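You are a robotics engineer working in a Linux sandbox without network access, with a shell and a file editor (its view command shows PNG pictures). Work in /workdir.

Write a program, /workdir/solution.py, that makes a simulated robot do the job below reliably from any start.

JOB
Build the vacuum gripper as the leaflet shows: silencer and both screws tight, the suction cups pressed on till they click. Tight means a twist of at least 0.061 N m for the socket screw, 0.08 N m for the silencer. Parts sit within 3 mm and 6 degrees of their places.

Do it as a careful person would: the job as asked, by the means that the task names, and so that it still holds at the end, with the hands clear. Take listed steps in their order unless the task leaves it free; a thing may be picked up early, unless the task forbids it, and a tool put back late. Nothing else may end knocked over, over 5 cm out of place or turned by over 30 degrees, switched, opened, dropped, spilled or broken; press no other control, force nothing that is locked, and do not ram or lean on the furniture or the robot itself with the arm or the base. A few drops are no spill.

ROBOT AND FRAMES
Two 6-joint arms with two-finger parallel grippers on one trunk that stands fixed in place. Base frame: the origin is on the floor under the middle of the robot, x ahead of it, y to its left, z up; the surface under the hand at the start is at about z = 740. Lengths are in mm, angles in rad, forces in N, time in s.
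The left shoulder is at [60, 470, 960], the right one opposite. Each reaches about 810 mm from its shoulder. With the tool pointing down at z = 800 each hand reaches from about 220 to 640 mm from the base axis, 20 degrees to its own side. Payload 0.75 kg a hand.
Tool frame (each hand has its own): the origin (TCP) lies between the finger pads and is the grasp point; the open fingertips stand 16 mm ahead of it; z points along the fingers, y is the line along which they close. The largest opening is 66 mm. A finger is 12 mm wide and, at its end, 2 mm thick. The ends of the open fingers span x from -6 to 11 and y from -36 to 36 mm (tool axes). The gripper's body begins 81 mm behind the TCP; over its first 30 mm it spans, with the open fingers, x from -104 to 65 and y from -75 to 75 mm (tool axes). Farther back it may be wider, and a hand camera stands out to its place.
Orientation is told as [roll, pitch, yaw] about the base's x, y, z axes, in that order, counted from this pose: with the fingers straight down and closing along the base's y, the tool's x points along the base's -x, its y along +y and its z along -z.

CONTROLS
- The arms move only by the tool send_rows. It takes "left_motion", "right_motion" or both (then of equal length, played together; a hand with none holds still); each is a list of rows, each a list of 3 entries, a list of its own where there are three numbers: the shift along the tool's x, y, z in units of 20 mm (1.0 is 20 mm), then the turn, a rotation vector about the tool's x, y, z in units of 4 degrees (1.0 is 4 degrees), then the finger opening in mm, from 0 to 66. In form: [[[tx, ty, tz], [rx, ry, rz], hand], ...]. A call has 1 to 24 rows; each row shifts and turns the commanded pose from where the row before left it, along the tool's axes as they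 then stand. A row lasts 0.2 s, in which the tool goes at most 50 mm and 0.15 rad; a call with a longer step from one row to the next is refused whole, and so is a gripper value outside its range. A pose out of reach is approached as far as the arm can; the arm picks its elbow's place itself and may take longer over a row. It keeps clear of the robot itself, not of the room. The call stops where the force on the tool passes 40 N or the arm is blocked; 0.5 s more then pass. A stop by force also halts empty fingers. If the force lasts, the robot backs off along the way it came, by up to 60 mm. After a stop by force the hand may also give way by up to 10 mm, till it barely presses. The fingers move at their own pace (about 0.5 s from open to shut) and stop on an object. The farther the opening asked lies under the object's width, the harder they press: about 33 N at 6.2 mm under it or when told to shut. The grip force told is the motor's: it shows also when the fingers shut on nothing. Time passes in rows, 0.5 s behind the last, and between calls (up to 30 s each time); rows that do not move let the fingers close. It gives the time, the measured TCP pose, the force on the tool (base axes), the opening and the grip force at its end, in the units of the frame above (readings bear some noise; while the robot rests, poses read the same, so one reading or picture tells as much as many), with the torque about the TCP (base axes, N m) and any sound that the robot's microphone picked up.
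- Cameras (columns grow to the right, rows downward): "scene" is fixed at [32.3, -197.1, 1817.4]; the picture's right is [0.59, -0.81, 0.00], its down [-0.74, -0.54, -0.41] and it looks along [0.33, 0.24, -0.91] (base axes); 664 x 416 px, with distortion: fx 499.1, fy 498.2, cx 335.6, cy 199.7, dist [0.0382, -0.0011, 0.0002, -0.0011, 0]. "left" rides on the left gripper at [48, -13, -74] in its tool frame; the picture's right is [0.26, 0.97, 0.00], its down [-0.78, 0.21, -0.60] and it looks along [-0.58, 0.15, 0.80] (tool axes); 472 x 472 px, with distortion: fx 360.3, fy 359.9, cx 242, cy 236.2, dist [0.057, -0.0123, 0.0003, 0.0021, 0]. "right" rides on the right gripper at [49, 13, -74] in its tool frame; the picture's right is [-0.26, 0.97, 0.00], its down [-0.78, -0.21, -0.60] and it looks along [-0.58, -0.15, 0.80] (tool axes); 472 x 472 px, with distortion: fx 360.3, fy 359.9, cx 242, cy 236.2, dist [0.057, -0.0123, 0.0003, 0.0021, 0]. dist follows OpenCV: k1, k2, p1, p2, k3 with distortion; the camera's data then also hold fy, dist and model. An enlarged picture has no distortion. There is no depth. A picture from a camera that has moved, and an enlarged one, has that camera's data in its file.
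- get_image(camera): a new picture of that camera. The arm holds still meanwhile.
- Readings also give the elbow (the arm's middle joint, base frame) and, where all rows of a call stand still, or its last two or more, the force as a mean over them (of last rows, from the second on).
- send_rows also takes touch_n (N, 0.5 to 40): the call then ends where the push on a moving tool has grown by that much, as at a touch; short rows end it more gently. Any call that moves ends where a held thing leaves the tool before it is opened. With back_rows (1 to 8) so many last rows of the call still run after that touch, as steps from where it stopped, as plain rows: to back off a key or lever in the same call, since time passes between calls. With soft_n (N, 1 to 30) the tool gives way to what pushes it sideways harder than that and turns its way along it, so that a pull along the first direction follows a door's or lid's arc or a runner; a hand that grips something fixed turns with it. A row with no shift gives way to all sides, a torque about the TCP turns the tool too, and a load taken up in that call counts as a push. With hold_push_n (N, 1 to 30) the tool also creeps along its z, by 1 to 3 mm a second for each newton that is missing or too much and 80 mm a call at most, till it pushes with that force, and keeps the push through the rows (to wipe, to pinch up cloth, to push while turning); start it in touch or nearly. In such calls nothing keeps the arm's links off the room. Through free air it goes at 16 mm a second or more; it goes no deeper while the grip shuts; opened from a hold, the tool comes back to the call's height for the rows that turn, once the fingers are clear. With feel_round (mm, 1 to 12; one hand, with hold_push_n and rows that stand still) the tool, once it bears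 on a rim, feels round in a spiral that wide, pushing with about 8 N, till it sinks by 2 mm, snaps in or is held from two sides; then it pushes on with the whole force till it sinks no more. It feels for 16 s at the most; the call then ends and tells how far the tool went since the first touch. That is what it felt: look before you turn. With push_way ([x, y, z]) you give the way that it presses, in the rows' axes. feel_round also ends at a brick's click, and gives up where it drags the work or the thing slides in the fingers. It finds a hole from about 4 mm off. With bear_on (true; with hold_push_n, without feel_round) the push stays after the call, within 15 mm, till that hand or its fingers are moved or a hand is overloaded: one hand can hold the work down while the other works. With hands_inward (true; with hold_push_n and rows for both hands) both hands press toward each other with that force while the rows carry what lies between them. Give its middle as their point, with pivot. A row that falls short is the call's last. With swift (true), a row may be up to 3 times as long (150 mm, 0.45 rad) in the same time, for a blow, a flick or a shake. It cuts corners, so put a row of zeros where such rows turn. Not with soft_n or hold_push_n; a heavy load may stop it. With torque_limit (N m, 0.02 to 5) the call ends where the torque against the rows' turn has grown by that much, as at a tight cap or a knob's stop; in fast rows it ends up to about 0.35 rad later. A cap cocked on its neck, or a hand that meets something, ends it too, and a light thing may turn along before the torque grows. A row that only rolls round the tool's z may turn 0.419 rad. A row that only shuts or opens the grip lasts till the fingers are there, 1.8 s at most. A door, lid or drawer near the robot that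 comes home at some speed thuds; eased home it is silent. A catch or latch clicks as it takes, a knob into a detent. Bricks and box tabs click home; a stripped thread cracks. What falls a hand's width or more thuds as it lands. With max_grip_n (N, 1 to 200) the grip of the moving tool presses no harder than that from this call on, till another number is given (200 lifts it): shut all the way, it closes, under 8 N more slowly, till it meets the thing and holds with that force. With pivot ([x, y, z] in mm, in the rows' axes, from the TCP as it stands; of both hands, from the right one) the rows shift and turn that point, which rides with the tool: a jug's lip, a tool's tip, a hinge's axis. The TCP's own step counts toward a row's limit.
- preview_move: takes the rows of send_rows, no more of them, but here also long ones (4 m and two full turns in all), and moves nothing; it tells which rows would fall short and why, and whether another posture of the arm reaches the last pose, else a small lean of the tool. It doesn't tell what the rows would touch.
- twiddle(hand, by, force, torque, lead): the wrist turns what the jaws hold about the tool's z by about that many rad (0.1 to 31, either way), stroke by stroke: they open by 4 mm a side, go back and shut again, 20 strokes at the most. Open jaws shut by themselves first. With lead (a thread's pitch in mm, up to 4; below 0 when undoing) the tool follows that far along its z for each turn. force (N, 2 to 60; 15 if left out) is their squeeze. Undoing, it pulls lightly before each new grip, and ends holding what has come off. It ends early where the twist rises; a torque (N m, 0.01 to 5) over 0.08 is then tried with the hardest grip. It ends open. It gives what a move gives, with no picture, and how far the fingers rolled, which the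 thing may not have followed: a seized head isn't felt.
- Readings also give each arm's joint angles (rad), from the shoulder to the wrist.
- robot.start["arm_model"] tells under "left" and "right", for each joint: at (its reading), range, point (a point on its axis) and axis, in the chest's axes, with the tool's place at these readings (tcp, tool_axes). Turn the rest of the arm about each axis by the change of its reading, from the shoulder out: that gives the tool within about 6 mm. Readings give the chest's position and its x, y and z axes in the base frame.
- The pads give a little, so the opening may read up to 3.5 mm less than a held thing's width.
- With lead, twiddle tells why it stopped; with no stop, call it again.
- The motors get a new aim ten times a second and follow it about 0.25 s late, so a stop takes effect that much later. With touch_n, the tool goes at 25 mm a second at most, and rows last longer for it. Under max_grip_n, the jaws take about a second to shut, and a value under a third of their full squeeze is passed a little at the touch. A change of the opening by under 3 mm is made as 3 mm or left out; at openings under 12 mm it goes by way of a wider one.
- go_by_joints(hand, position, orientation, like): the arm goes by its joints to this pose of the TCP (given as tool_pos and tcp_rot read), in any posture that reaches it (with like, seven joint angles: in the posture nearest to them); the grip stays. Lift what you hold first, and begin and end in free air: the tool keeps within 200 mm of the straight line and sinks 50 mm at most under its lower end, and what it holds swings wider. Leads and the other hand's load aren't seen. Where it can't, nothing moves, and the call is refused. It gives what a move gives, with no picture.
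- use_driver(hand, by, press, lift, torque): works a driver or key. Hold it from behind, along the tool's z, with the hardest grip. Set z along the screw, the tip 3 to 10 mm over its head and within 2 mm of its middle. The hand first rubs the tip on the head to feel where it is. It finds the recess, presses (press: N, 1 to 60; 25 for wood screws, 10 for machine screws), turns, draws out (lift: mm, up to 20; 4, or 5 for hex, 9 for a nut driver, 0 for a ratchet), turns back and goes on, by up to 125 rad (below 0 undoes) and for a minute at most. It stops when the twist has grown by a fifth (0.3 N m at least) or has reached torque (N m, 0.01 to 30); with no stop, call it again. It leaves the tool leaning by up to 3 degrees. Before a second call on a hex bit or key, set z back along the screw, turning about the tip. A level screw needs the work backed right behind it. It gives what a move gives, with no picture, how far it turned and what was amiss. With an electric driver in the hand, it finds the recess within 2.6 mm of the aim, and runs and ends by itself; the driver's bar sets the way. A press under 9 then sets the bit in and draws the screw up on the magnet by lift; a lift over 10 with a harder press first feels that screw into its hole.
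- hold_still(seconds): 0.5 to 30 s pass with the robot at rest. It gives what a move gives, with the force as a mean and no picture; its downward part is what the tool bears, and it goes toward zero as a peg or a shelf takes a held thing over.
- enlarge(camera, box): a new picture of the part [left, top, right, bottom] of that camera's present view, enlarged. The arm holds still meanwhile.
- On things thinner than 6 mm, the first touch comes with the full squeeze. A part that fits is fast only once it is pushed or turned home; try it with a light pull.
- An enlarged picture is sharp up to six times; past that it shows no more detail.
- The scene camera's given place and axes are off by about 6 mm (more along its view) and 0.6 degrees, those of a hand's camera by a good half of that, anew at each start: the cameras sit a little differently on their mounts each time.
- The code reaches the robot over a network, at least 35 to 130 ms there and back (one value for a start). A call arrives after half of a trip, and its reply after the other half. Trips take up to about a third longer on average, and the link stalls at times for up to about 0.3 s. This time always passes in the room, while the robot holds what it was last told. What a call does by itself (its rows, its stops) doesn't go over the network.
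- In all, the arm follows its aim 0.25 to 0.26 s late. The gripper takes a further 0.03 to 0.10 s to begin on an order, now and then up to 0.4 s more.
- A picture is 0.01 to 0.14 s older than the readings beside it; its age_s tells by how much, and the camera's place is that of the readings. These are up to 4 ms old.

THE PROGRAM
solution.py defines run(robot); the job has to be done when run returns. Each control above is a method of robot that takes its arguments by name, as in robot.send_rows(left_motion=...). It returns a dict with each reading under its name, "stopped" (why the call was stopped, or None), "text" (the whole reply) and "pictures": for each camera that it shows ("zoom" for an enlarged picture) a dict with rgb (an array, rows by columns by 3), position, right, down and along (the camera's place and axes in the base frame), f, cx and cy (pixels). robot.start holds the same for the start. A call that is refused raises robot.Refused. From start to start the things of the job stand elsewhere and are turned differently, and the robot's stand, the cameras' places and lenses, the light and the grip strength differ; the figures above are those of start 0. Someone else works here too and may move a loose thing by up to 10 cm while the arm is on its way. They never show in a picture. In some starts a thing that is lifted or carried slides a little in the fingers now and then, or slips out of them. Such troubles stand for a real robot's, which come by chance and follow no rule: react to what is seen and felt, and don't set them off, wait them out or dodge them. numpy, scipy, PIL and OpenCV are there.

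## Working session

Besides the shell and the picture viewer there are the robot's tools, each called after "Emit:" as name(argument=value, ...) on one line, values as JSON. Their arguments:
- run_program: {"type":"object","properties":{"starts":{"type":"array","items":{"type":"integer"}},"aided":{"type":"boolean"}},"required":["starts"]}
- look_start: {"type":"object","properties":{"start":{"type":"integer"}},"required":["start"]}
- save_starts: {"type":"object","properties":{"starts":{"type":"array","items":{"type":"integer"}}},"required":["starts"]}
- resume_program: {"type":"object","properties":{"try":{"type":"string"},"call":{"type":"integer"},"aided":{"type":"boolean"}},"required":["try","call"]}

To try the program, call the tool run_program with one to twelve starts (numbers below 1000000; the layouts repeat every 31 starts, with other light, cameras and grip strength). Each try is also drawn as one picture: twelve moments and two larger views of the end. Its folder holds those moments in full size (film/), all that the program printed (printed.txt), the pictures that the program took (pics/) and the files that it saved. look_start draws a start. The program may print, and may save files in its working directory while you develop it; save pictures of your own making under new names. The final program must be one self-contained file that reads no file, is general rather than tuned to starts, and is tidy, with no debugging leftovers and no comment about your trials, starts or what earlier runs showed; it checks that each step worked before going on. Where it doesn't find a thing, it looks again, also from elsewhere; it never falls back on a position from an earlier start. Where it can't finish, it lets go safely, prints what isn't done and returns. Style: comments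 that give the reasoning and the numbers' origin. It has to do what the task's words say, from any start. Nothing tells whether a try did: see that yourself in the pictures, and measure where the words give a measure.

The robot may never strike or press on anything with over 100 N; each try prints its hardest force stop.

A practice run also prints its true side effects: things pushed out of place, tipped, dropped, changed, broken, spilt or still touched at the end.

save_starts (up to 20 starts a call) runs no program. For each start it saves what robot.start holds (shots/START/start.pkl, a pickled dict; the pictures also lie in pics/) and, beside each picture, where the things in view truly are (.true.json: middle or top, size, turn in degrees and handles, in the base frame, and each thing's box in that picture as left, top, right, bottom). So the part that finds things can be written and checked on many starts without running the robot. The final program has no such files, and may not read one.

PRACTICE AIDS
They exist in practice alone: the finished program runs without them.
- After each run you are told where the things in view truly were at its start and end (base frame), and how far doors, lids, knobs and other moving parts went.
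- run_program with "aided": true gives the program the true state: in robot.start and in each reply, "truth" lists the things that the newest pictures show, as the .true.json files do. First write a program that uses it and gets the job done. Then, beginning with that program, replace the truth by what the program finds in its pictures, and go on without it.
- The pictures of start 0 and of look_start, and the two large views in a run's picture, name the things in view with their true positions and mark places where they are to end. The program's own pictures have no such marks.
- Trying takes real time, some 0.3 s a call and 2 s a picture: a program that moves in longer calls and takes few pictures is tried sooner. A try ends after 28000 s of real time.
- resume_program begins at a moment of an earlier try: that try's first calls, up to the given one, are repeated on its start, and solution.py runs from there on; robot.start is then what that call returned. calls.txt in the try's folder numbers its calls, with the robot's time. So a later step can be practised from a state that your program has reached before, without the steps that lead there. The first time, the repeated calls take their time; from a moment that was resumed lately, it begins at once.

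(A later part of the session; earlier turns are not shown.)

View /workdir/tmp/m.png

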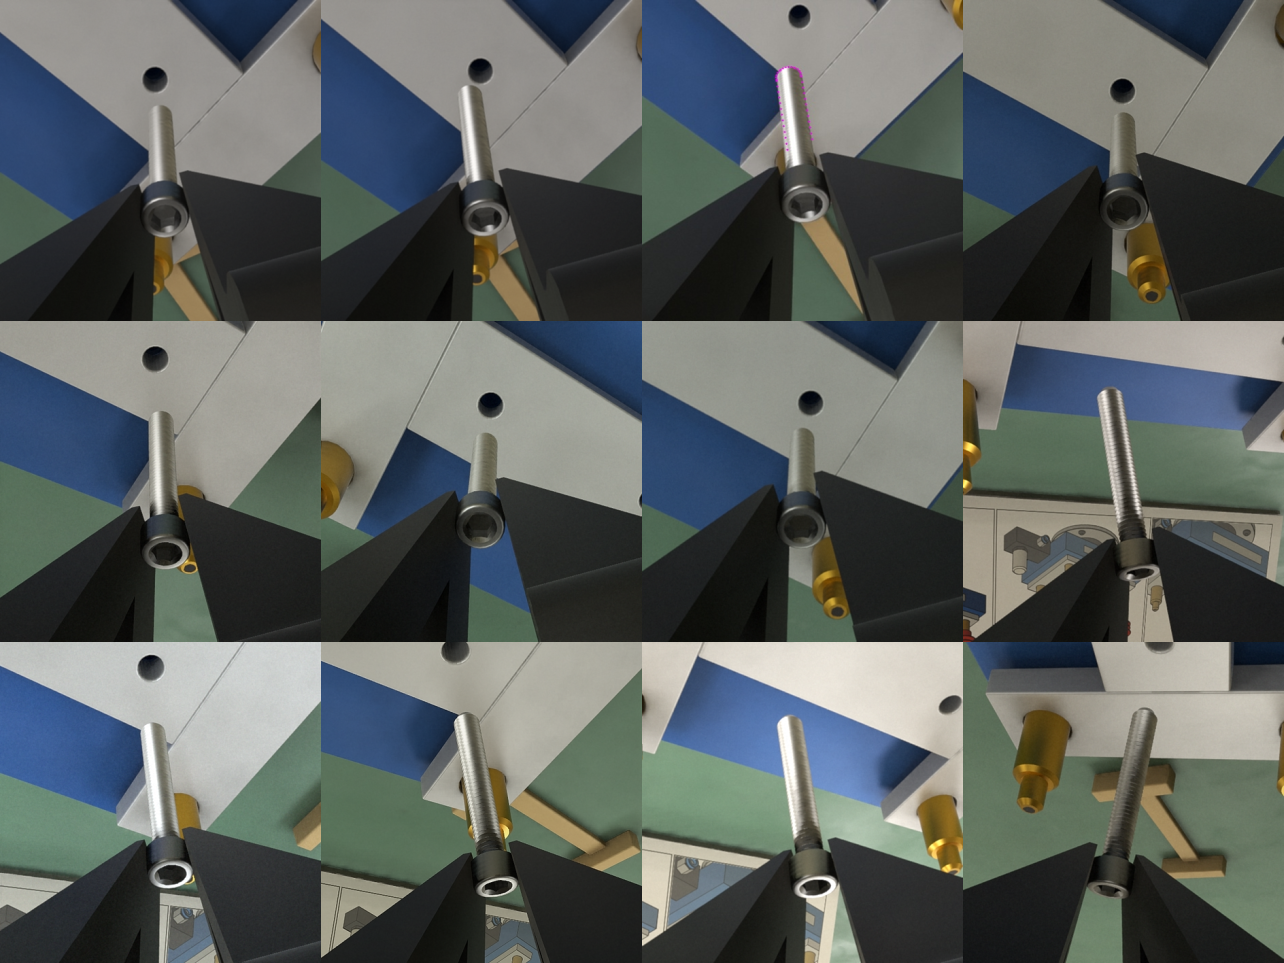

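```bash
cd /workdir; sed -n 130,224p src/30_vision.py
```

```text
    spots = pixels[:, None] + steps[:, None] * normals[:, None]
    values = ndimage.map_coordinates(plane, [spots[..., 1], spots[..., 0]], order=1, mode="nearest")
    fall = contrast(values[:, :-2], values[:, 2:])
    best = np.clip(fall.argmax(1), 1, fall.shape[1] - 2)
    before, peak, after = (fall[np.arange(len(fall)), best + i] for i in (-1, 0, 1))
    # A parabola through the three samples at the peak places the edge between samples.
    offset = steps[best + 1] + 0.25 * (before - after) / np.minimum(before - 2 * peak + after, -1e-6)
    is_peak = (peak >= before) & (peak >= after)
    return pixels + np.where(is_peak, offset, 0)[:, None] * normals, peak * is_peak


class Fit:
    """The parameters that best lay a thing's outlines on the edges in one or more pictures.

    sights(x) lists for each picture (view, plane, hidden, the thing's pose in the camera's axes).
    outline(pose) gives the edges seen at that pose. spread says how far from 0 each parameter is
    likely to be. The edges are sought within each of the reaches (mm at the thing) in turn.
    """

    def __init__(self, sights, outline, spread, reaches, start=None, faintest=3.0):
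        spread = np.array(spread, float)
        self.x = np.zeros(len(spread)) if start is None else np.array(start, float)
        for reach in reaches:
            found, expected = [], 0
            for view, plane, hidden, pose in sights(self.x):
                edges = outline(pose)
                pixels, normals = outline_in(view, edges, pose)
                in_pixels = max(reach * view.f / length(apply(pose, edges[:, 0].mean(0))), 1.5)
                spots, fall = steepest_fall(plane, pixels, normals, round(2 * in_pixels) / 2)
                shown = view.shows(pixels, hidden)
                good = shown & view.shows(spots, hidden) & (fall > faintest)
                found.append((edges[good, 0], spots[good], normals[good] / (in_pixels / 3)))
                expected += shown.sum()
            weights = 1.0
            for _ in range(4):
                misses = self.misses(sights, found, self.x)
                weights = 1 / (1 + misses**2)  # edges of other things soon count for nothing
                slopes = np.array([self.misses(sights, found, self.x + step) - misses
                                   for step in np.diag(spread) * 1e-4]).T * 1e4
                normal = slopes.T * weights @ slopes + np.eye(len(spread))
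                self.x -= spread * np.linalg.solve(normal, slopes.T * weights @ misses + self.x / spread)
        self.count = int((weights > 0.4).sum())
        self.share = self.count / max(expected, 1)
        self.covariance = np.linalg.inv(normal) * np.outer(spread, spread)
        trace_fit(self, sights, outline)  #DEV

    @staticmethod
    def misses(sights, found, x):
        return np.concatenate([((view.pixels(apply(pose, points)) - spots) * normals).sum(1)
                               for (view, _, _, pose), (points, spots, normals)
                               in zip(sights(x), found)])


def best_shift(view, plane, hidden, outline, to_camera, reach, axes=((1, 0, 0), (0, 1, 0))):
    """Shift a pose along two axes to where the outline meets the most contrast."""
    _, normals = outline_in(view, outline, to_camera)
    points = apply(to_camera, outline[:, 0])
    steps = np.linspace(-reach, reach, 25)
    shifts = np.stack(np.meshgrid(steps, steps), -1).reshape(-1, 2) @ np.array(axes)
    pixels = view.pixels(points + shifts[:, None])
    gap = max((steps[1] - steps[0]) * view.f / points[:, 2].mean(), 1.5) * normals
    inner, outer = pixels - gap, pixels + gap
    # No single edge may count for much, however strong it is.
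    votes = np.clip(contrast(view.at(plane, inner), view.at(plane, outer)), -22, 22)
    score = (votes * (view.shows(inner, hidden) & view.shows(outer, hidden))).sum(1)
    return shifted(to_camera, shifts[score.argmax()])


def fingertips_in_camera(views):
    """Where the point between the fingertips lies in the camera's axes.

    The views must be whole pictures with open fingers. In the brightest of them, pixel by pixel,
    only the fingers are still dark.
    """
    view = views[0]
    plane = -np.clip(np.max([v.colours().mean(0) for v in views], 0), 45, 130)
    edges = []
    for side in (1, -1):
        y = view.opening / 2 - 0.1

        def flank(x, y, x_slope, y_slope, outward):
            ends = [(x + x_slope * d, side * (y + y_slope * d), TIP - d) for d in (2, 24)]
            return straight_edge(*ends, outward, 14)

        edges += [straight_edge((TIP_X[0] + 1, side * y, TIP), (TIP_X[1] - 1, side * y, TIP), UP, 8),
                  flank(TIP_X[0], y, -FLARE, SPLAY, (-1, 0, 0)),
                  flank(TIP_X[1], y + 0.9, 0.21, 0.3, (1, 0, 1))]
    edges = np.concatenate(edges)
    nothing = np.zeros_like(view.fingers)
    start = best_shift(view, plane, nothing, edges, inverse(view.arm.given_mount), 10)
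    fit = Fit(lambda x: [(view, plane, nothing, shifted(start, x))], lambda _: edges,
              [4, 4, 4], (3, 2, 1, 0.5))
    return apply(shifted(start, fit.x), (0, 0, TIP)) if fit.share > 0.6 else None
```

```bash
cd /workdir; ls; wc -l src/*.py
```

```text
dev
pics
runs
shots
solution.py
src
start0
tmp
   172 src/10_base.py
   239 src/20_arm.py
   224 src/30_vision.py
   112 src/35_body.py
   215 src/40_parts.py
   258 src/45_bench.py
   100 src/50_survey.py
   304 src/60_plan.py
   316 src/70_handle.py
   138 src/75_tighten.py
   119 src/80_job.py
  2197 total
```

```bash
cd /workdir; cat src/70_handle.py
```

```text
# ---------------------------------------------------------------------------------------------
# Fetching a part
# ---------------------------------------------------------------------------------------------


class Moved(Trouble):
    """Things are no longer where they were seen."""


def climb(hand, pose, height):
    """Poses straight up from this one, but drawn in where the reach ends, and tilted where the
    wrist's range does."""
    poses, limit = [pose], max(stretch(hand, pose), 575)
    steps = int(np.ceil((height - 1 - pose[2, 3]) / 40))
    for z in np.linspace(pose[2, 3], height, max(steps, 0) + 1)[1:]:
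        pose = raised(pose, z - pose[2, 3])
        while stretch(hand, pose) > limit + 4:
            wrist = apply(pose, -HAND * UP)
            pose = shifted(pose, 2 * unit((shoulder(hand) - wrist) * (1, 1, 0)))
        pose = forward(hand, np.clip(backward(hand, pose), JOINT_LOW, JOINT_HIGH))
        poses.append(pose)
    return poses


def travel(arm, bench, target, rest=1):
    """Go up, over and down to a pose in the open, at the lowest height that leaves room."""
    points = hand_points(round(max(arm.grip, arm.opening)))
    if arm.held:
        points = np.r_[points, arm.held.points]

    def risk(height):
        up, down = climb(arm.hand, arm.pose, height), climb(arm.hand, target, height)[::-1]
        ends = [backward(arm.hand, pose) for pose in (up[-1], down[0])]
        room = min(gaps(arm, forward(arm.hand, q), points, bench.things).min() for q in np.linspace(*ends, 25))
        return max(35 - room, 0) + height / 100, [up, down[:1], down]

    _, legs = min(map(risk, (TABLE, 880, 930, 990, HIGH)), key=first)
    arm.swing(*[leg for leg in legs if len(leg) > 1 or leg is legs[1]], rest=rest)


def park(arm, bench):
    if length(arm.pose[:3, 3] - parked(arm.hand)[:3, 3]) > 30:
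        travel(arm, bench, parked(arm.hand), rest=0)


def sight(part, view, covers):
    """The pose of a resting part as a close picture has it, or None if it is not about there."""
    kind = part.kind
    seen = inverse(view.camera) @ part.pose
    outline = part.outline(seen, covers)
    if len(outline) < 0.25 * len(kind.outline(seen)):
        return None if is_gone(part, [view]) else part.pose
    seen = best_shift(view, kind.plane(view), view.fingers, outline, seen, 7)
    found = Thing(kind, view.camera @ seen)
    reaches = (5, 3, 2, 1, 0.6) if kind is KEEPER else (2, 1.2, 0.6)
    fit = fit_resting(found, [view], reaches, (3, 3, 3), covers)
    score = 1 if kind is SCREW else likeness(found, [view])
    if kind is not KEEPER:
        # A small part's size tells its distance poorly; its height is known better than that.
        ray, doubt = unit(found.middle - view.camera[:3, 3]), np.array([4, 4, 1.2])
        slide = (part.middle - found.middle) @ (ray / doubt**2) / length(ray / doubt) ** 2
        found.pose = shifted(found.pose, slide * ray)
    log('sight', found.middle - part.middle, fit.x, fit.count, '%.2f %.2f' % (fit.share, score), true_of(kind, found.middle))  #DEV
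    if fit.share > 0.4 and score > 0.5 and length(found.middle - part.middle) < 9:
        return found.pose
    return None


def close_look(arm, part):
    return arm.look() if part.kind is KEEPER else arm.look(part.middle, 32)


def pick(bench, move):
    arm, part = move.arm, move.part
    hold = inverse(move.pick) @ part.pose
    park(arm.other, bench)
    arm.grip = move.grasp.opening
    travel(arm, bench, backed(move.pick))
    close, wide = close_look(arm, part), arm.look()
    if bench.take_stock([wide]):
        raise Moved("something has been moved")
    pose = sight(part, close, bench.besides(part))
    if pose is not None:
        part.pose, move.pick = pose, pose @ inverse(hold)
    elif all(length(part.middle - place) > 6 for place in bench.doubted):
        # If the next look around finds it here again, that outweighs one close picture.
        bench.doubted.append(part.middle)
        bench.forget(part)
        bench.take_stock([wide])
        raise Moved(f"the {part.kind.name} is not where it was seen")
    arm.settle(backed(move.pick), 2.0, 3.0)
    arm.line(move.pick)
    arm.settle(move.pick, 0.7, 0.8)
    log('at grasp', apply(inverse(arm.pose), move.pick[:3, 3]))  #DEV
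    if length((arm.pose - move.pick)[:3, 3]) > 3.5:
        raise Trouble(f"the hand did not get to the {part.kind.name}")
    arm.set_grip(0)
    log('width', arm.opening, arm.read('gripper_force'), apply(inverse(arm.pose), move.pick[:3, 3]))  #DEV
    bench.forget(part)
    if not move.grasp.is_firm(arm):
        raise Trouble(f"the fingers missed the {part.kind.name}")
    # The fingers have centred the part between them and squared it with their faces.
    miss = inverse(arm.pose) @ move.pick
    arm.held = Thing(part.kind, frame(about_y(miss[0, 2]), miss[:3, 3] * (1, 0, 1)) @ hold)
    arm.line(raised(arm.pose, STAND_OFF))


def check_hold(arm, view):
    """Correct the held part's pose: it can slide between the pads and swivel about their normal."""
    kind, pad = arm.held.kind, np.array([PAD_X, 0, TIP - 6])
    # A cup's bellows are squeezed oval.
    squeezed = frame(np.diag([1, min(arm.opening / 27.8, 1) if kind is CUP else 1, 1]))
    tool, in_camera, plane = view.tool @ squeezed, inverse(arm.mount) @ squeezed, kind.plane(view)

    def slipped(hold, x):
        return frame(turn_by(x[3:]), pad + x[:3]) @ shifted(hold, -pad)

    def refined(hold, slide, swivel):
        fit, _ = fit_part(kind, [view], lambda x: tool @ slipped(hold, x),
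                          (slide, 0.3 + 3 * abs(lean), slide, 0.005 + abs(lean) / 6, swivel, 0.005),
                          (4, 2.5, 1.5, 0.8))
        return fit, slipped(hold, fit.x)

    def swivelled(angle):
        seen = in_camera @ slipped(hold, np.array([0, 0, 0, 0, angle, 0]))
        seen = best_shift(view, plane, view.fingers, kind.outline(seen), seen, 14, in_camera[:3, ::2].T)
        return refined(np.linalg.inv(in_camera) @ seen, 2.0, 0.1)

    def merit(find):
        return find[0].count * find[0].share ** 3

    # Fingers that lean across a part may have squared it with their faces, or partly so.
    lean = np.arcsin(arm.held.pose[1, 2])
    squaring = lean * unit(np.cross((0, 1, 0), arm.held.pose[:3, 2]))
    fit, hold = max((refined(slipped(arm.held.pose, np.r_[0, 0, 0, share * squaring]), 0.7, 0.02)
                     for share in np.linspace(0, 1, 1 + round(abs(lean) / 0.12))), key=merit)
    trace_hold(arm, view, fit, hold)  #DEV
    if fit.share < 0.8:
        rival, pose = max(map(swivelled, np.arange(-1.6, 1.7, 0.2)), key=merit)
        trace_hold(arm, view, rival, pose)  #DEV
        # Mostly the part sits as it was taken, so another pose has to be clearly better; the more
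        # so for a screw, whose faint edges are easily mistaken.
        least = 0.75 if kind is SCREW else np.clip(fit.share + 0.3, 0.5, 0.65)
        if rival.share > least and rival.count > fit.count + 8 and merit([rival]) > 2 * merit([fit]):
            arm.held.pose = pose
            return
    if fit.share > 0.5:
        arm.held.pose = hold


def look_at_held(move):
    """Make sure that the part is still held; tell whether it sits about as it did."""
    arm, before = move.arm, move.arm.held.pose
    if arm.is_empty:
        raise Trouble(f"the {move.part.kind.name} has slipped out of the fingers")
    middle = None if move.part.kind is KEEPER else apply(arm.pose, arm.held.middle)
    check_hold(arm, arm.look(middle, 30))
    slip = inverse(before) @ arm.held.pose
    return length(slip[:3, 3]) < 4 and length(turn_vector(slip[:3, :3])) < 0.1


def seeming_shift(bench, view):
    """How far off its place the body seems from this posture; aiming there cancels the arm's error."""
    top, held = next((part for part in bench.fitted if part.kind is KEEPER), bench.body), view.arm.held
    covers = bench.besides(top) + ([Thing(held.kind, view.tool @ held.pose)] if held else [])
    fit, _ = fit_part(top.kind, [view], lambda x: shifted(top.pose, x), (1, 1, 0.5), (4, 2, 1), covers)
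    log('body', fit.x, fit.count, '%.2f' % fit.share)  #DEV
    return fit.x * (fit.count > 25 and fit.share > 0.55)


def holding_at(arm, goal, near):
    """The tool pose, close to near, that has the held part at goal."""
    held = near @ arm.held.pose
    if arm.held.kind is KEEPER:
        turn = goal[:3, :3] @ about_z(np.pi * (goal[:3, 0] @ held[:3, 0] < 0))
    else:
        turn = turn_onto(held[:3, 2], goal[:3, 2]) @ held[:3, :3]
    return frame(turn, goal[:3, 3]) @ inverse(arm.held.pose)


def bring_over(bench, move, height):
    """Carry the held part to that height above its goal, and allow for how it has slipped."""
    for _ in range(3):
        travel(move.arm, bench, raised(holding_at(move.arm, move.goal.pose, move.put), height))
        if look_at_held(move):
            return
        move.aim_at(bench, [move.goal])
    raise Trouble(f"the {move.part.kind.name} keeps slipping in the fingers")


def let_go(move, may_roll=False):
    arm = move.arm
    arm.relax()
    arm.held = None
    if may_roll:
        # The part comes to rest between the barely open fingers.
        arm.grip = move.grasp.width + 4
        arm.send([arm.aim] * 8)
    arm.set_grip(move.grasp.opening)
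    arm.line(backed(arm.pose))


def set_down(bench, move):
    """Lower the held part until something bears it, and let go of it."""
    bring_over(bench, move, 25)
    arm = move.arm
    tool = holding_at(arm, move.goal.pose, arm.pose)
    sink(arm, hover(arm, tool), 6, [2])
    place = (arm.pose @ arm.held.pose)[:2, 3]
    let_go(move, may_roll=move.goal.pose[2, 2] < 0.9)
    return Thing(move.part.kind, frame(move.goal.pose[:3, :3], (*place, move.goal.pose[2, 3])))


# ---------------------------------------------------------------------------------------------
# Fitting a part
# ---------------------------------------------------------------------------------------------

# Where else to try when a part meets the rim: two rings about the aim.
SEARCH = [np.zeros(3)] + [radius * about_z(2 * np.pi * i / count)[:, 0]
                          for radius, count in ((1.3, 5), (2.6, 9)) for i in range(0, 2 * count, 2)]


def hover(arm, tool, sideways=0.5):
    """Come to rest just above a pose; return the pose at its height straight below the tool."""
    arm.line(raised(tool, 3.5), pace=10)
    arm.settle(raised(tool, 3.5), sideways, 1.5)
    trace_hover(arm, tool)  #DEV
    return raised(arm.pose, tool[2, 3] - arm.pose[2, 3])


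def sink(arm, mouth, depth, forces):
    """Lower the tool from a pose in small steps, pushing harder where it sticks; return how far."""
    sunk, clicks = -3.0, arm.held.kind is CUP and len(forces) > 1
    arm.sounds = ""
    for force in forces:
        if force > 10 and sunk < 3:
            break  # on a rim, a hard push would only tip the part over in the fingers
        while True:
            before, step = sunk, 2.5 if sunk < 4 else 6
            arm.press(raised(mouth, -min(max(sunk, 0) + step, depth + 1)), force)
            sunk = mouth[2, 3] - arm.pose[2, 3]
            log('  sink', force, arm.pose[:3, 3] - mouth[:3, 3], arm.read('contact_force'), arm.opening)  #DEV
            is_stuck = sunk < before + 0.8
            if "snap" in arm.sounds if clicks else sunk > depth - (0.12 * depth + 0.5 if is_stuck else 0.5):
                return sunk
            if is_stuck:
                break
    return sunk


def is_seated(bench, arm, part):
    """Look whether a part that was just let go of stays in its seat; in doubt, look from elsewhere."""
    if sight(part, close_look(arm, part), bench.things) is not None:
        return True
    views = []
    for pose in list(calibration_poses(arm, bench.body.pose))[:3]:
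        travel(arm, bench, pose)
        views.append(arm.look(part.middle, 90))
    log('second look', likeness(part, views))  #DEV
    return likeness(part, views) > 0.5


def insert(bench, move):
    """Put the held part in its seat and let go of it."""
    arm, kind = move.arm, move.part.kind
    seating = SEATINGS[kind]
    for tried, offset in enumerate(SEARCH):
        if tried % 2 == 0:
            bring_over(bench, move, seating.lies + 22)
            goal = shifted(move.goal.pose, seeming_shift(bench, arm.look()))
            aim = raised(holding_at(arm, goal, arm.pose), seating.lies)
        sunk = sink(arm, hover(arm, shifted(aim, offset)), seating.release, seating.forces)
        if "snap" in arm.sounds if kind is CUP else sunk > 0.55 * seating.release:
            break
    else:
        raise Trouble(f"the {kind.name} did not go in")
    let_go(move)
    # A screw hardly shows against the keeper; the fingers feel for it when they come to turn it.
    if kind is not SCREW and not is_seated(bench, arm, Thing(kind, goal)):
        raise Trouble(f"the {kind.name} did not stay in its place")
    return move.goal


def deliver(bench, move, to_seat):
    stands_in_hole = move.part.kind is SCREW and move.goal.pose[2, 2] > 0.999
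    part = insert(bench, move) if to_seat or stands_in_hole else set_down(bench, move)
    (bench.fitted.append if to_seat else bench.put_down)(part)


def put_back(bench, move):
    """Put down a part that did not get to its goal, if need be wherever there is room."""
    arm, kind = move.arm, move.part.kind
    places = [move.part] + standing_stops(bench, kind) + lying_stops(bench, kind)
    for _ in range(3):
        if arm.held and not arm.is_empty:
            with contextlib.suppress(Trouble):
                arm.line(raised(arm.pose, 30))
                look_at_held(move)
                move.aim_at(bench, places + hanging_stops(bench, arm))
                places = [place for place in places if place is not move.goal]
                deliver(bench, move, to_seat=False)


def carry(bench, move, to_seat):
    try:
        pick(bench, move)
        deliver(bench, move, to_seat)
    except Moved:
        raise
    except Trouble:
        log('PUT BACK', sys.exc_info()[1]) if move.arm.held else 0  #DEV
        move.grasp.cost += 1.0  # so that the next try differs
        put_back(bench, move)
        raise
```

```bash
cd /workdir; cat src/10_base.py src/20_arm.py
```

```text
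"""Builds the vacuum gripper of the leaflet: silencer, four stems, keeper, two screws, four cups.

Poses are 4 x 4 matrices in the base frame; lengths are in mm and angles in rad.
"""
import contextlib
import functools
import itertools

import cv2
import numpy as np
from scipy import ndimage
from scipy.optimize import least_squares, linear_sum_assignment
from scipy.spatial.transform import Rotation

# ---------------------------------------------------------------------------------------------
# Geometry
# ---------------------------------------------------------------------------------------------

UP = np.array([0.0, 0.0, 1.0])
TOOL_DOWN = np.diag([-1.0, 1.0, -1.0])  # the tool's axes at roll = pitch = yaw = 0


class Trouble(Exception):
    """A step did not work; whoever catches it looks again, tries anew or gives up."""


def first(pair):
    return pair[0]


def frame(turn=None, place=(0, 0, 0)):
    pose = np.eye(4)
    if turn is not None:
        pose[:3, :3] = turn
    pose[:3, 3] = place
    return pose


def inverse(pose):
    return frame(pose[:3, :3].T, -pose[:3, :3].T @ pose[:3, 3])


def apply(pose, points):
    return np.asarray(points, float) @ pose[:3, :3].T + pose[:3, 3]


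def shifted(pose, by):
    return frame(pose[:3, :3], pose[:3, 3] + by)


def raised(pose, height):
    return shifted(pose, UP * height)


def turn_by(vector):
    return cv2.Rodrigues(np.asarray(vector, float))[0]


def turn_vector(turn):
    return Rotation.from_matrix(turn).as_rotvec()


def nudged(pose, step):
    """The pose after a small shift (step[:3]) and turn (step[3:]) in its own axes."""
    return pose @ frame(turn_by(step[3:]), step[:3])


def about_y(angle):
    c, s = np.cos(angle), np.sin(angle)
    return np.array([[c, 0, s], [0, 1.0, 0], [-s, 0, c]])


def about_z(angle):
    c, s = np.cos(angle), np.sin(angle)
    return np.array([[c, -s, 0], [s, c, 0], [0, 0, 1.0]])


def length(vector):
    return float(np.linalg.norm(vector))


def unit(vectors):
    vectors = np.asarray(vectors, float)
    return vectors / np.maximum(np.linalg.norm(vectors, axis=-1, keepdims=True), 1e-9)


def angle_between(a, b):
    return float(np.arccos(np.clip(unit(a) @ unit(b), -1, 1)))


def bearing(vector):
    return float(np.arctan2(vector[1], vector[0]))


def turn_onto(a, b):
    """The shortest turn that takes direction a to direction b."""
    return turn_by(unit(np.cross(a, b)) * angle_between(a, b))


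def between(a, b, share):
    """The pose that share of the way along the straight line from pose a to pose b."""
    turn = a[:3, :3] @ turn_by(share * turn_vector(a[:3, :3].T @ b[:3, :3]))
    return frame(turn, a[:3, 3] + share * (b[:3, 3] - a[:3, 3]))


def tool_turn(heading, tilt):
    """Tool axes with a level closing line and the fingers leaning by tilt toward heading."""
    return about_z(heading) @ about_y(-tilt) @ TOOL_DOWN


# ---------------------------------------------------------------------------------------------
# Arm kinematics. The lengths and ranges are those of robot.start["arm_model"]; its third joint
# has no range and is left out.
# ---------------------------------------------------------------------------------------------

SIDE = {"left": 1.0, "right": -1.0}
UPPER_ARM, ELBOW_CRANK, FOREARM, HAND = 305.85, 0.196, 300.0, 199.7
# The ranges less a margin for the readings' errors. The wrist stays bent to one side, since its
# two roll joints would flip over on the way to the other.
JOINT_LOW = np.array([-2.9, -1.7, 0.15, -2.85, 0.25, -2.85])
JOINT_HIGH = np.array([2.9, 1.2, 3.0, 2.85, 2.05, 2.85])


def shoulder(hand):
    return np.array([60.0, 470.0 * SIDE[hand], 960.0])


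def chain(hand, q):
    """The tool's pose, and a point on and the direction of each joint's axis."""
    mirror = -SIDE[hand]
    waist = about_z(mirror * q[0])
    start = shoulder(hand)
    elbow = start + waist @ about_y(q[1] + ELBOW_CRANK)[:, 2] * UPPER_ARM
    forearm = waist @ about_y(q[1] + q[2]) @ about_z(mirror * q[3])
    wrist = elbow + forearm[:, 2] * FOREARM
    tool = forearm @ about_y(q[4]) @ about_z(mirror * q[5])
    points = np.array([start, start, elbow, wrist, wrist, wrist])
    axes = np.array([mirror * UP, waist[:, 1], waist[:, 1], mirror * forearm[:, 2],
                     forearm[:, 1], mirror * tool[:, 2]])
    return frame(tool, wrist + tool[:, 2] * HAND), points, axes


def forward(hand, q):
    return chain(hand, q)[0]


def levers(hand, q):
    """How far the TCP goes for each rad of each joint (3 x 6)."""
    pose, points, axes = chain(hand, q)
    return np.cross(axes, pose[:3, 3] - points).T


def stretch(hand, pose):
    """The distance from the shoulder to the wrist."""
    return length(pose[:3, 3] - pose[:3, 2] * HAND - shoulder(hand))


def backward(hand, pose):
    """The elbow-up joint angles for a tool pose; one out of reach gives the stretched arm."""
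    mirror = -SIDE[hand]
    wrist = pose[:3, 3] - pose[:3, 2] * HAND - shoulder(hand)
    span = min(length(wrist), UPPER_ARM + FOREARM - 0.5)
    slope = np.arctan2(length(wrist[:2]), wrist[2])
    upper = slope - np.arccos((UPPER_ARM**2 + span**2 - FOREARM**2) / (2 * UPPER_ARM * span))
    fore = slope + np.arccos((FOREARM**2 + span**2 - UPPER_ARM**2) / (2 * FOREARM * span))
    rest = (about_z(bearing(wrist)) @ about_y(fore)).T @ pose[:3, :3]
    return np.array([mirror * bearing(wrist), upper - ELBOW_CRANK, fore - upper + ELBOW_CRANK,
                     mirror * np.arctan2(rest[1, 2], rest[0, 2]),
                     np.arccos(np.clip(rest[2, 2], -1, 1)),
                     mirror * np.arctan2(rest[2, 1], -rest[2, 0])])


# ---------------------------------------------------------------------------------------------
# One arm: where it truly is, and how to move it in spite of its friction
# ---------------------------------------------------------------------------------------------

OPEN = 66.0
ROW_MM, ROW_RAD, ROLL_RAD, ROWS_PER_CALL = 48.0, 0.145, 0.41, 24  # inside the limits of send_rows
STIFFNESS = np.array([43, 265, 227, 78, 80, 10.4]) * 1000  # of the joints, in N mm / rad


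class Stopped(Trouble):
    """A move was ended early: by a force, by the arm's limits, or by a part leaving the fingers."""


class Arm:
    def __init__(self, robot, hand):
        self.robot, self.hand = robot, hand
        self.reply = robot.start
        self.other = self           # the other arm, which shares each reply
        self.held = None            # the part in the fingers, with its pose in the tool's axes
        self.offsets = np.zeros(6)  # true joint angles minus their readings
        self.aim = forward(hand, self.reading + self.lead(self.reading, np.zeros(6)))
        self.way = np.zeros(6)      # the direction in which each joint was last driven
        self.grip = OPEN
        self.sounds = ""            # what has been heard during this arm's moves
        self.white_balance = np.ones(3, np.float32)
        read = frame(Rotation.from_euler("xyz", self.read("tcp_rot")).as_matrix() @ TOOL_DOWN,
                     self.read("tool_pos"))
        self.given_mount = inverse(read) @ given_pose(robot.start["pictures"][hand])
        self.mount = self.given_mount  # the camera's true pose in the tool's axes

    def read(self, name):
        return np.array(self.reply[f"{self.hand}_{name}"], float)

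    @property
    def reading(self):
        """The joint readings. They come in steps of 1.5 mrad; the TCP's reading refines them."""
        q = np.delete(self.read("joint angles"), 2)
        miss = self.read("tool_pos") - forward(self.hand, q)[:3, 3]
        return q + np.linalg.pinv(levers(self.hand, q)) @ miss

    @property
    def joints(self):
        return self.reading + self.offsets

    @property
    def pose(self):
        return forward(self.hand, self.joints)

    @property
    def opening(self):
        return float(self.read("grip_width"))

    @property
    def is_empty(self):
        return self.opening < 2.5  # the thinnest thing, a screw's shank, reads about 3.5

    @property
    def twist(self):
        """The torque in N m against a clockwise roll. It is the last joint's, with little friction."""
        return -float(self.read("ft_torque") @ forward(self.hand, self.reading)[:3, 2])

    def lead(self, q, way):
        """How far each joint's command must lie ahead of the joint to drive it that way.

        A joint stays put until its spring beats its friction, and gravity bends the spring.
        At the shoulder both grow with the arm's overhang.
        """
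        overhang = UPPER_ARM * np.sin(q[1] + ELBOW_CRANK)
        slack = np.array([2.4, 13.5 + 0.032 * overhang, 6.0, 2.0, 3.0, 2.5])
        sag = np.array([0.0, -0.07 * overhang, 3.0, 0.0, -15.0, 0.0])
        return (sag + slack * way) / 1000

    def row(self, start, end):
        step = inverse(start) @ end
        return [(step[:3, 3] / 20).tolist(), (np.degrees(turn_vector(step[:3, :3])) / 4).tolist(),
                float(self.grip)]

    def send(self, aims):
        """Command the given poses, a row for each, or more where the step is too long."""
        rows = []
        for aim in aims:
            step = inverse(self.aim) @ aim
            parts = int(max(length(step[:3, 3]) / ROW_MM,
                            length(turn_vector(step[:3, :3])) / ROW_RAD)) + 1
            poses = [between(self.aim, aim, i / parts) for i in range(parts + 1)]
            rows += [self.row(a, b) for a, b in zip(poses, poses[1:])]
            self.aim = aim
        self.play(rows)

    def play(self, rows):
        for first in range(0, len(rows), ROWS_PER_CALL):
            motion = {f"{self.hand}_motion": rows[first:first + ROWS_PER_CALL]}
            try:
                self.reply = self.other.reply = self.robot.send_rows(**motion)
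            except self.robot.Refused as refusal:
                raise Trouble(f"a move was refused: {refusal}") from refusal
            self.sounds += str(self.reply.get("heard") or "")
            if self.reply["stopped"]:
                self.aim, self.way = forward(self.hand, self.reading), np.zeros(6)
                raise Stopped(self.reply["stopped"])
            if any("out of reach" in key for key in self.reply):
                # A row that falls short ends the call.
                wanted = self.aim
                self.anchor(False)
                if length((wanted - self.aim)[:3, 3]) > 12 or abs(wanted - self.aim)[:3, :3].max() > 0.08:
                    raise Stopped("the arm could not follow")
                break
        trace_send(self)  #DEV

    def anchor(self, moved):
        """Infer the commanded pose, from which rows count, but which the robot does not tell.

        In the open, a joint that has just moved trails its command by the lead, and none by more.
        """
        q = self.reading
        ahead = np.clip(backward(self.hand, self.aim) - q, self.lead(q, -1), self.lead(q, 1))
        self.aim = forward(self.hand, q + np.where(moved, self.lead(q, self.way), ahead))

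    def bend(self, q, force):
        """How far past its place each joint is commanded so that the tool bears down with a force.

        A command that merely lay deeper would also push sideways, most of all with a leaning hand.
        """
        return -force * levers(self.hand, q + self.offsets)[2] / STIFFNESS

    def follow(self, path, rest=0, force=0.0):
        """Drive the joints through true angles, a row for each, with the friction made good."""
        start = last = self.reading
        aims = []
        for index, q in enumerate(np.array(path) - self.offsets):
            way = np.where(abs(q - last) > 3e-4, np.sign(q - last), self.way)
            if index == 0 and (way[1:3] != self.way[1:3]).any():
                # Take up the big joints' slack first, or the small ones would set off alone.
                aims.append(last + self.lead(last, way) + self.bend(last, force))
            aims.append(q + self.lead(q, way) + self.bend(q, force))
            self.way, last = way, q
        self.send([forward(self.hand, aim) for aim in aims + aims[-1:] * rest])
        if not force:
            self.anchor(abs(self.reading - start) > 2e-3)

    def line(self, target, pace=14.0):
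        """Go straight to a true pose, by at most pace mm a row."""
        start = self.pose
        step = inverse(start) @ target
        rows = max(length(step[:3, 3]) / pace, length(turn_vector(step[:3, :3])) / 0.12)
        path = [backward(self.hand, between(start, target, share)) for share in eased(rows)]
        self.follow(path, rest=1)

    def swing(self, *legs, rest=1):
        """Go by the joints through lists of true poses, slowing down at the end of each list."""
        path = [self.joints]
        for leg in legs:
            angles = joint_path(self.hand, path[-1], leg)
            poses = [forward(self.hand, q) for q in angles]
            steps = [inverse(a) @ b for a, b in zip(poses[:1] + poses, poses)]
            rows = np.cumsum([max(length(step[:3, 3]) / 44, length(turn_vector(step[:3, :3])) / 0.135)
                              for step in steps])
            path += [[np.interp(share * rows[-1], rows, joint) for joint in angles.T]
                     for share in eased(rows[-1])]
        self.follow(path[1:], rest)

    def settle(self, target, sideways, upward):
        """Bring the fingertips, or the held part's foot, that near to their place at a true pose."""
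        spot = self.held.pose[:3, 3] if self.held else UP * TIP

        def misses(q):
            pose = forward(self.hand, q)
            return np.r_[(apply(pose, spot) - apply(target, spot)) / (sideways, sideways, upward),
                         turn_vector(target[:3, :3].T @ pose[:3, :3]) / 0.03]

        # Each move lands nearly 1 mm off by chance, so with every try a little less will do.
        for allowed in np.linspace(1.2, 3.0, 10):
            q, miss = self.joints, misses(self.joints)
            if length(miss) < allowed or self.read("contact_force")[2] > 9:
                return  # there, or borne by something
            slopes = np.array([misses(q + step) - miss for step in np.eye(6) * 1e-4]).T * 1e4
            # Turning a big joint back through its slack lands about 1 mm off, so it may sit out.
            steps = [-np.linalg.pinv(slopes * (1, upper, elbow, 1, 1, 1)) @ miss
                     for upper in (0, 1) for elbow in (0, 1)]
            step = min(steps, key=lambda step: length(miss + slopes @ step) ** 2
                       + (step * self.way < -3e-4) @ (0, 0.8, 0.4, 0, 0, 0))
            self.follow([q + step * min(0.85, 0.08 / (length(step) + 1e-9))], rest=1)

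    def press(self, pose, force, rows=3):
        """Go to a true pose, and bear down with a force on whatever is there."""
        q = backward(self.hand, pose)
        self.way = np.sign(np.round(backward(self.hand, raised(pose, -np.sign(force))) - q, 4))
        start, q = backward(self.hand, self.aim), q - self.offsets
        end = q + self.lead(q, self.way) + self.bend(q, force)
        self.send([forward(self.hand, aim) for aim in np.linspace(start, end, rows + 1)[1:]])

    def relax(self):
        """Take the strain off the joints, which would otherwise creep on."""
        self.press(self.pose, 0, rows=2)

        self.grip = opening
        self.send([self.aim])

    def roll(self, angle):
        """Turn the last joint alone, which may go faster than the others."""
        steps = int(abs(angle) / ROLL_RAD) + 1
        self.aim = self.aim @ frame(about_z(angle))
        self.play([self.row(frame(), frame(about_z(angle / steps)))] * steps)

    def look(self, point=None, radius=None):
        """A picture, enlarged to a ball around a point if one is given."""
        lens = self.robot.start["pictures"][self.hand]
        height, width = lens["rgb"].shape[:2]
        box = np.array([0, 0, width, height])
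        if point is not None:
            x, y, depth = apply(inverse(self.pose @ self.mount), point)
            half = np.clip(lens["f"] * radius / depth, width / 12, min(width, height) / 2)
            middle = np.array([lens["cx"], lens["cy"]]) + lens["f"] * np.array([x, y]) / depth
            middle = np.clip(middle, half, np.array([width, height]) - half)
            box = np.r_[middle - half, middle + half]
        reply = self.robot.enlarge(camera=self.hand, box=[int(round(v)) for v in box])
        return View(reply["pictures"]["zoom"], self)


def joint_path(hand, start, poses):
    """Joint angles that go evenly from pose to pose. Such a path never leaves the arm's reach."""
    stops = [start] + [backward(hand, pose) for pose in poses]
    return np.concatenate([np.linspace(a, b, 9) for a, b in zip(stops, stops[1:])])


def eased(rows):
    """Shares of a way that takes that many full rows, with a gentle start and end."""
    if rows < 0.25:
        return [1.0]
    steps = np.array([0.5] * int(rows > 0.85) + [1.0] * int(np.ceil(max(rows - 1.35, 0))) + [0.6, 0.25])
    return np.cumsum(steps) / steps.sum()


def given_pose(picture):
    axes = np.array([picture["right"], picture["down"], picture["along"]]).T
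    return frame(Rotation.from_matrix(axes).as_matrix(), picture["position"])
```

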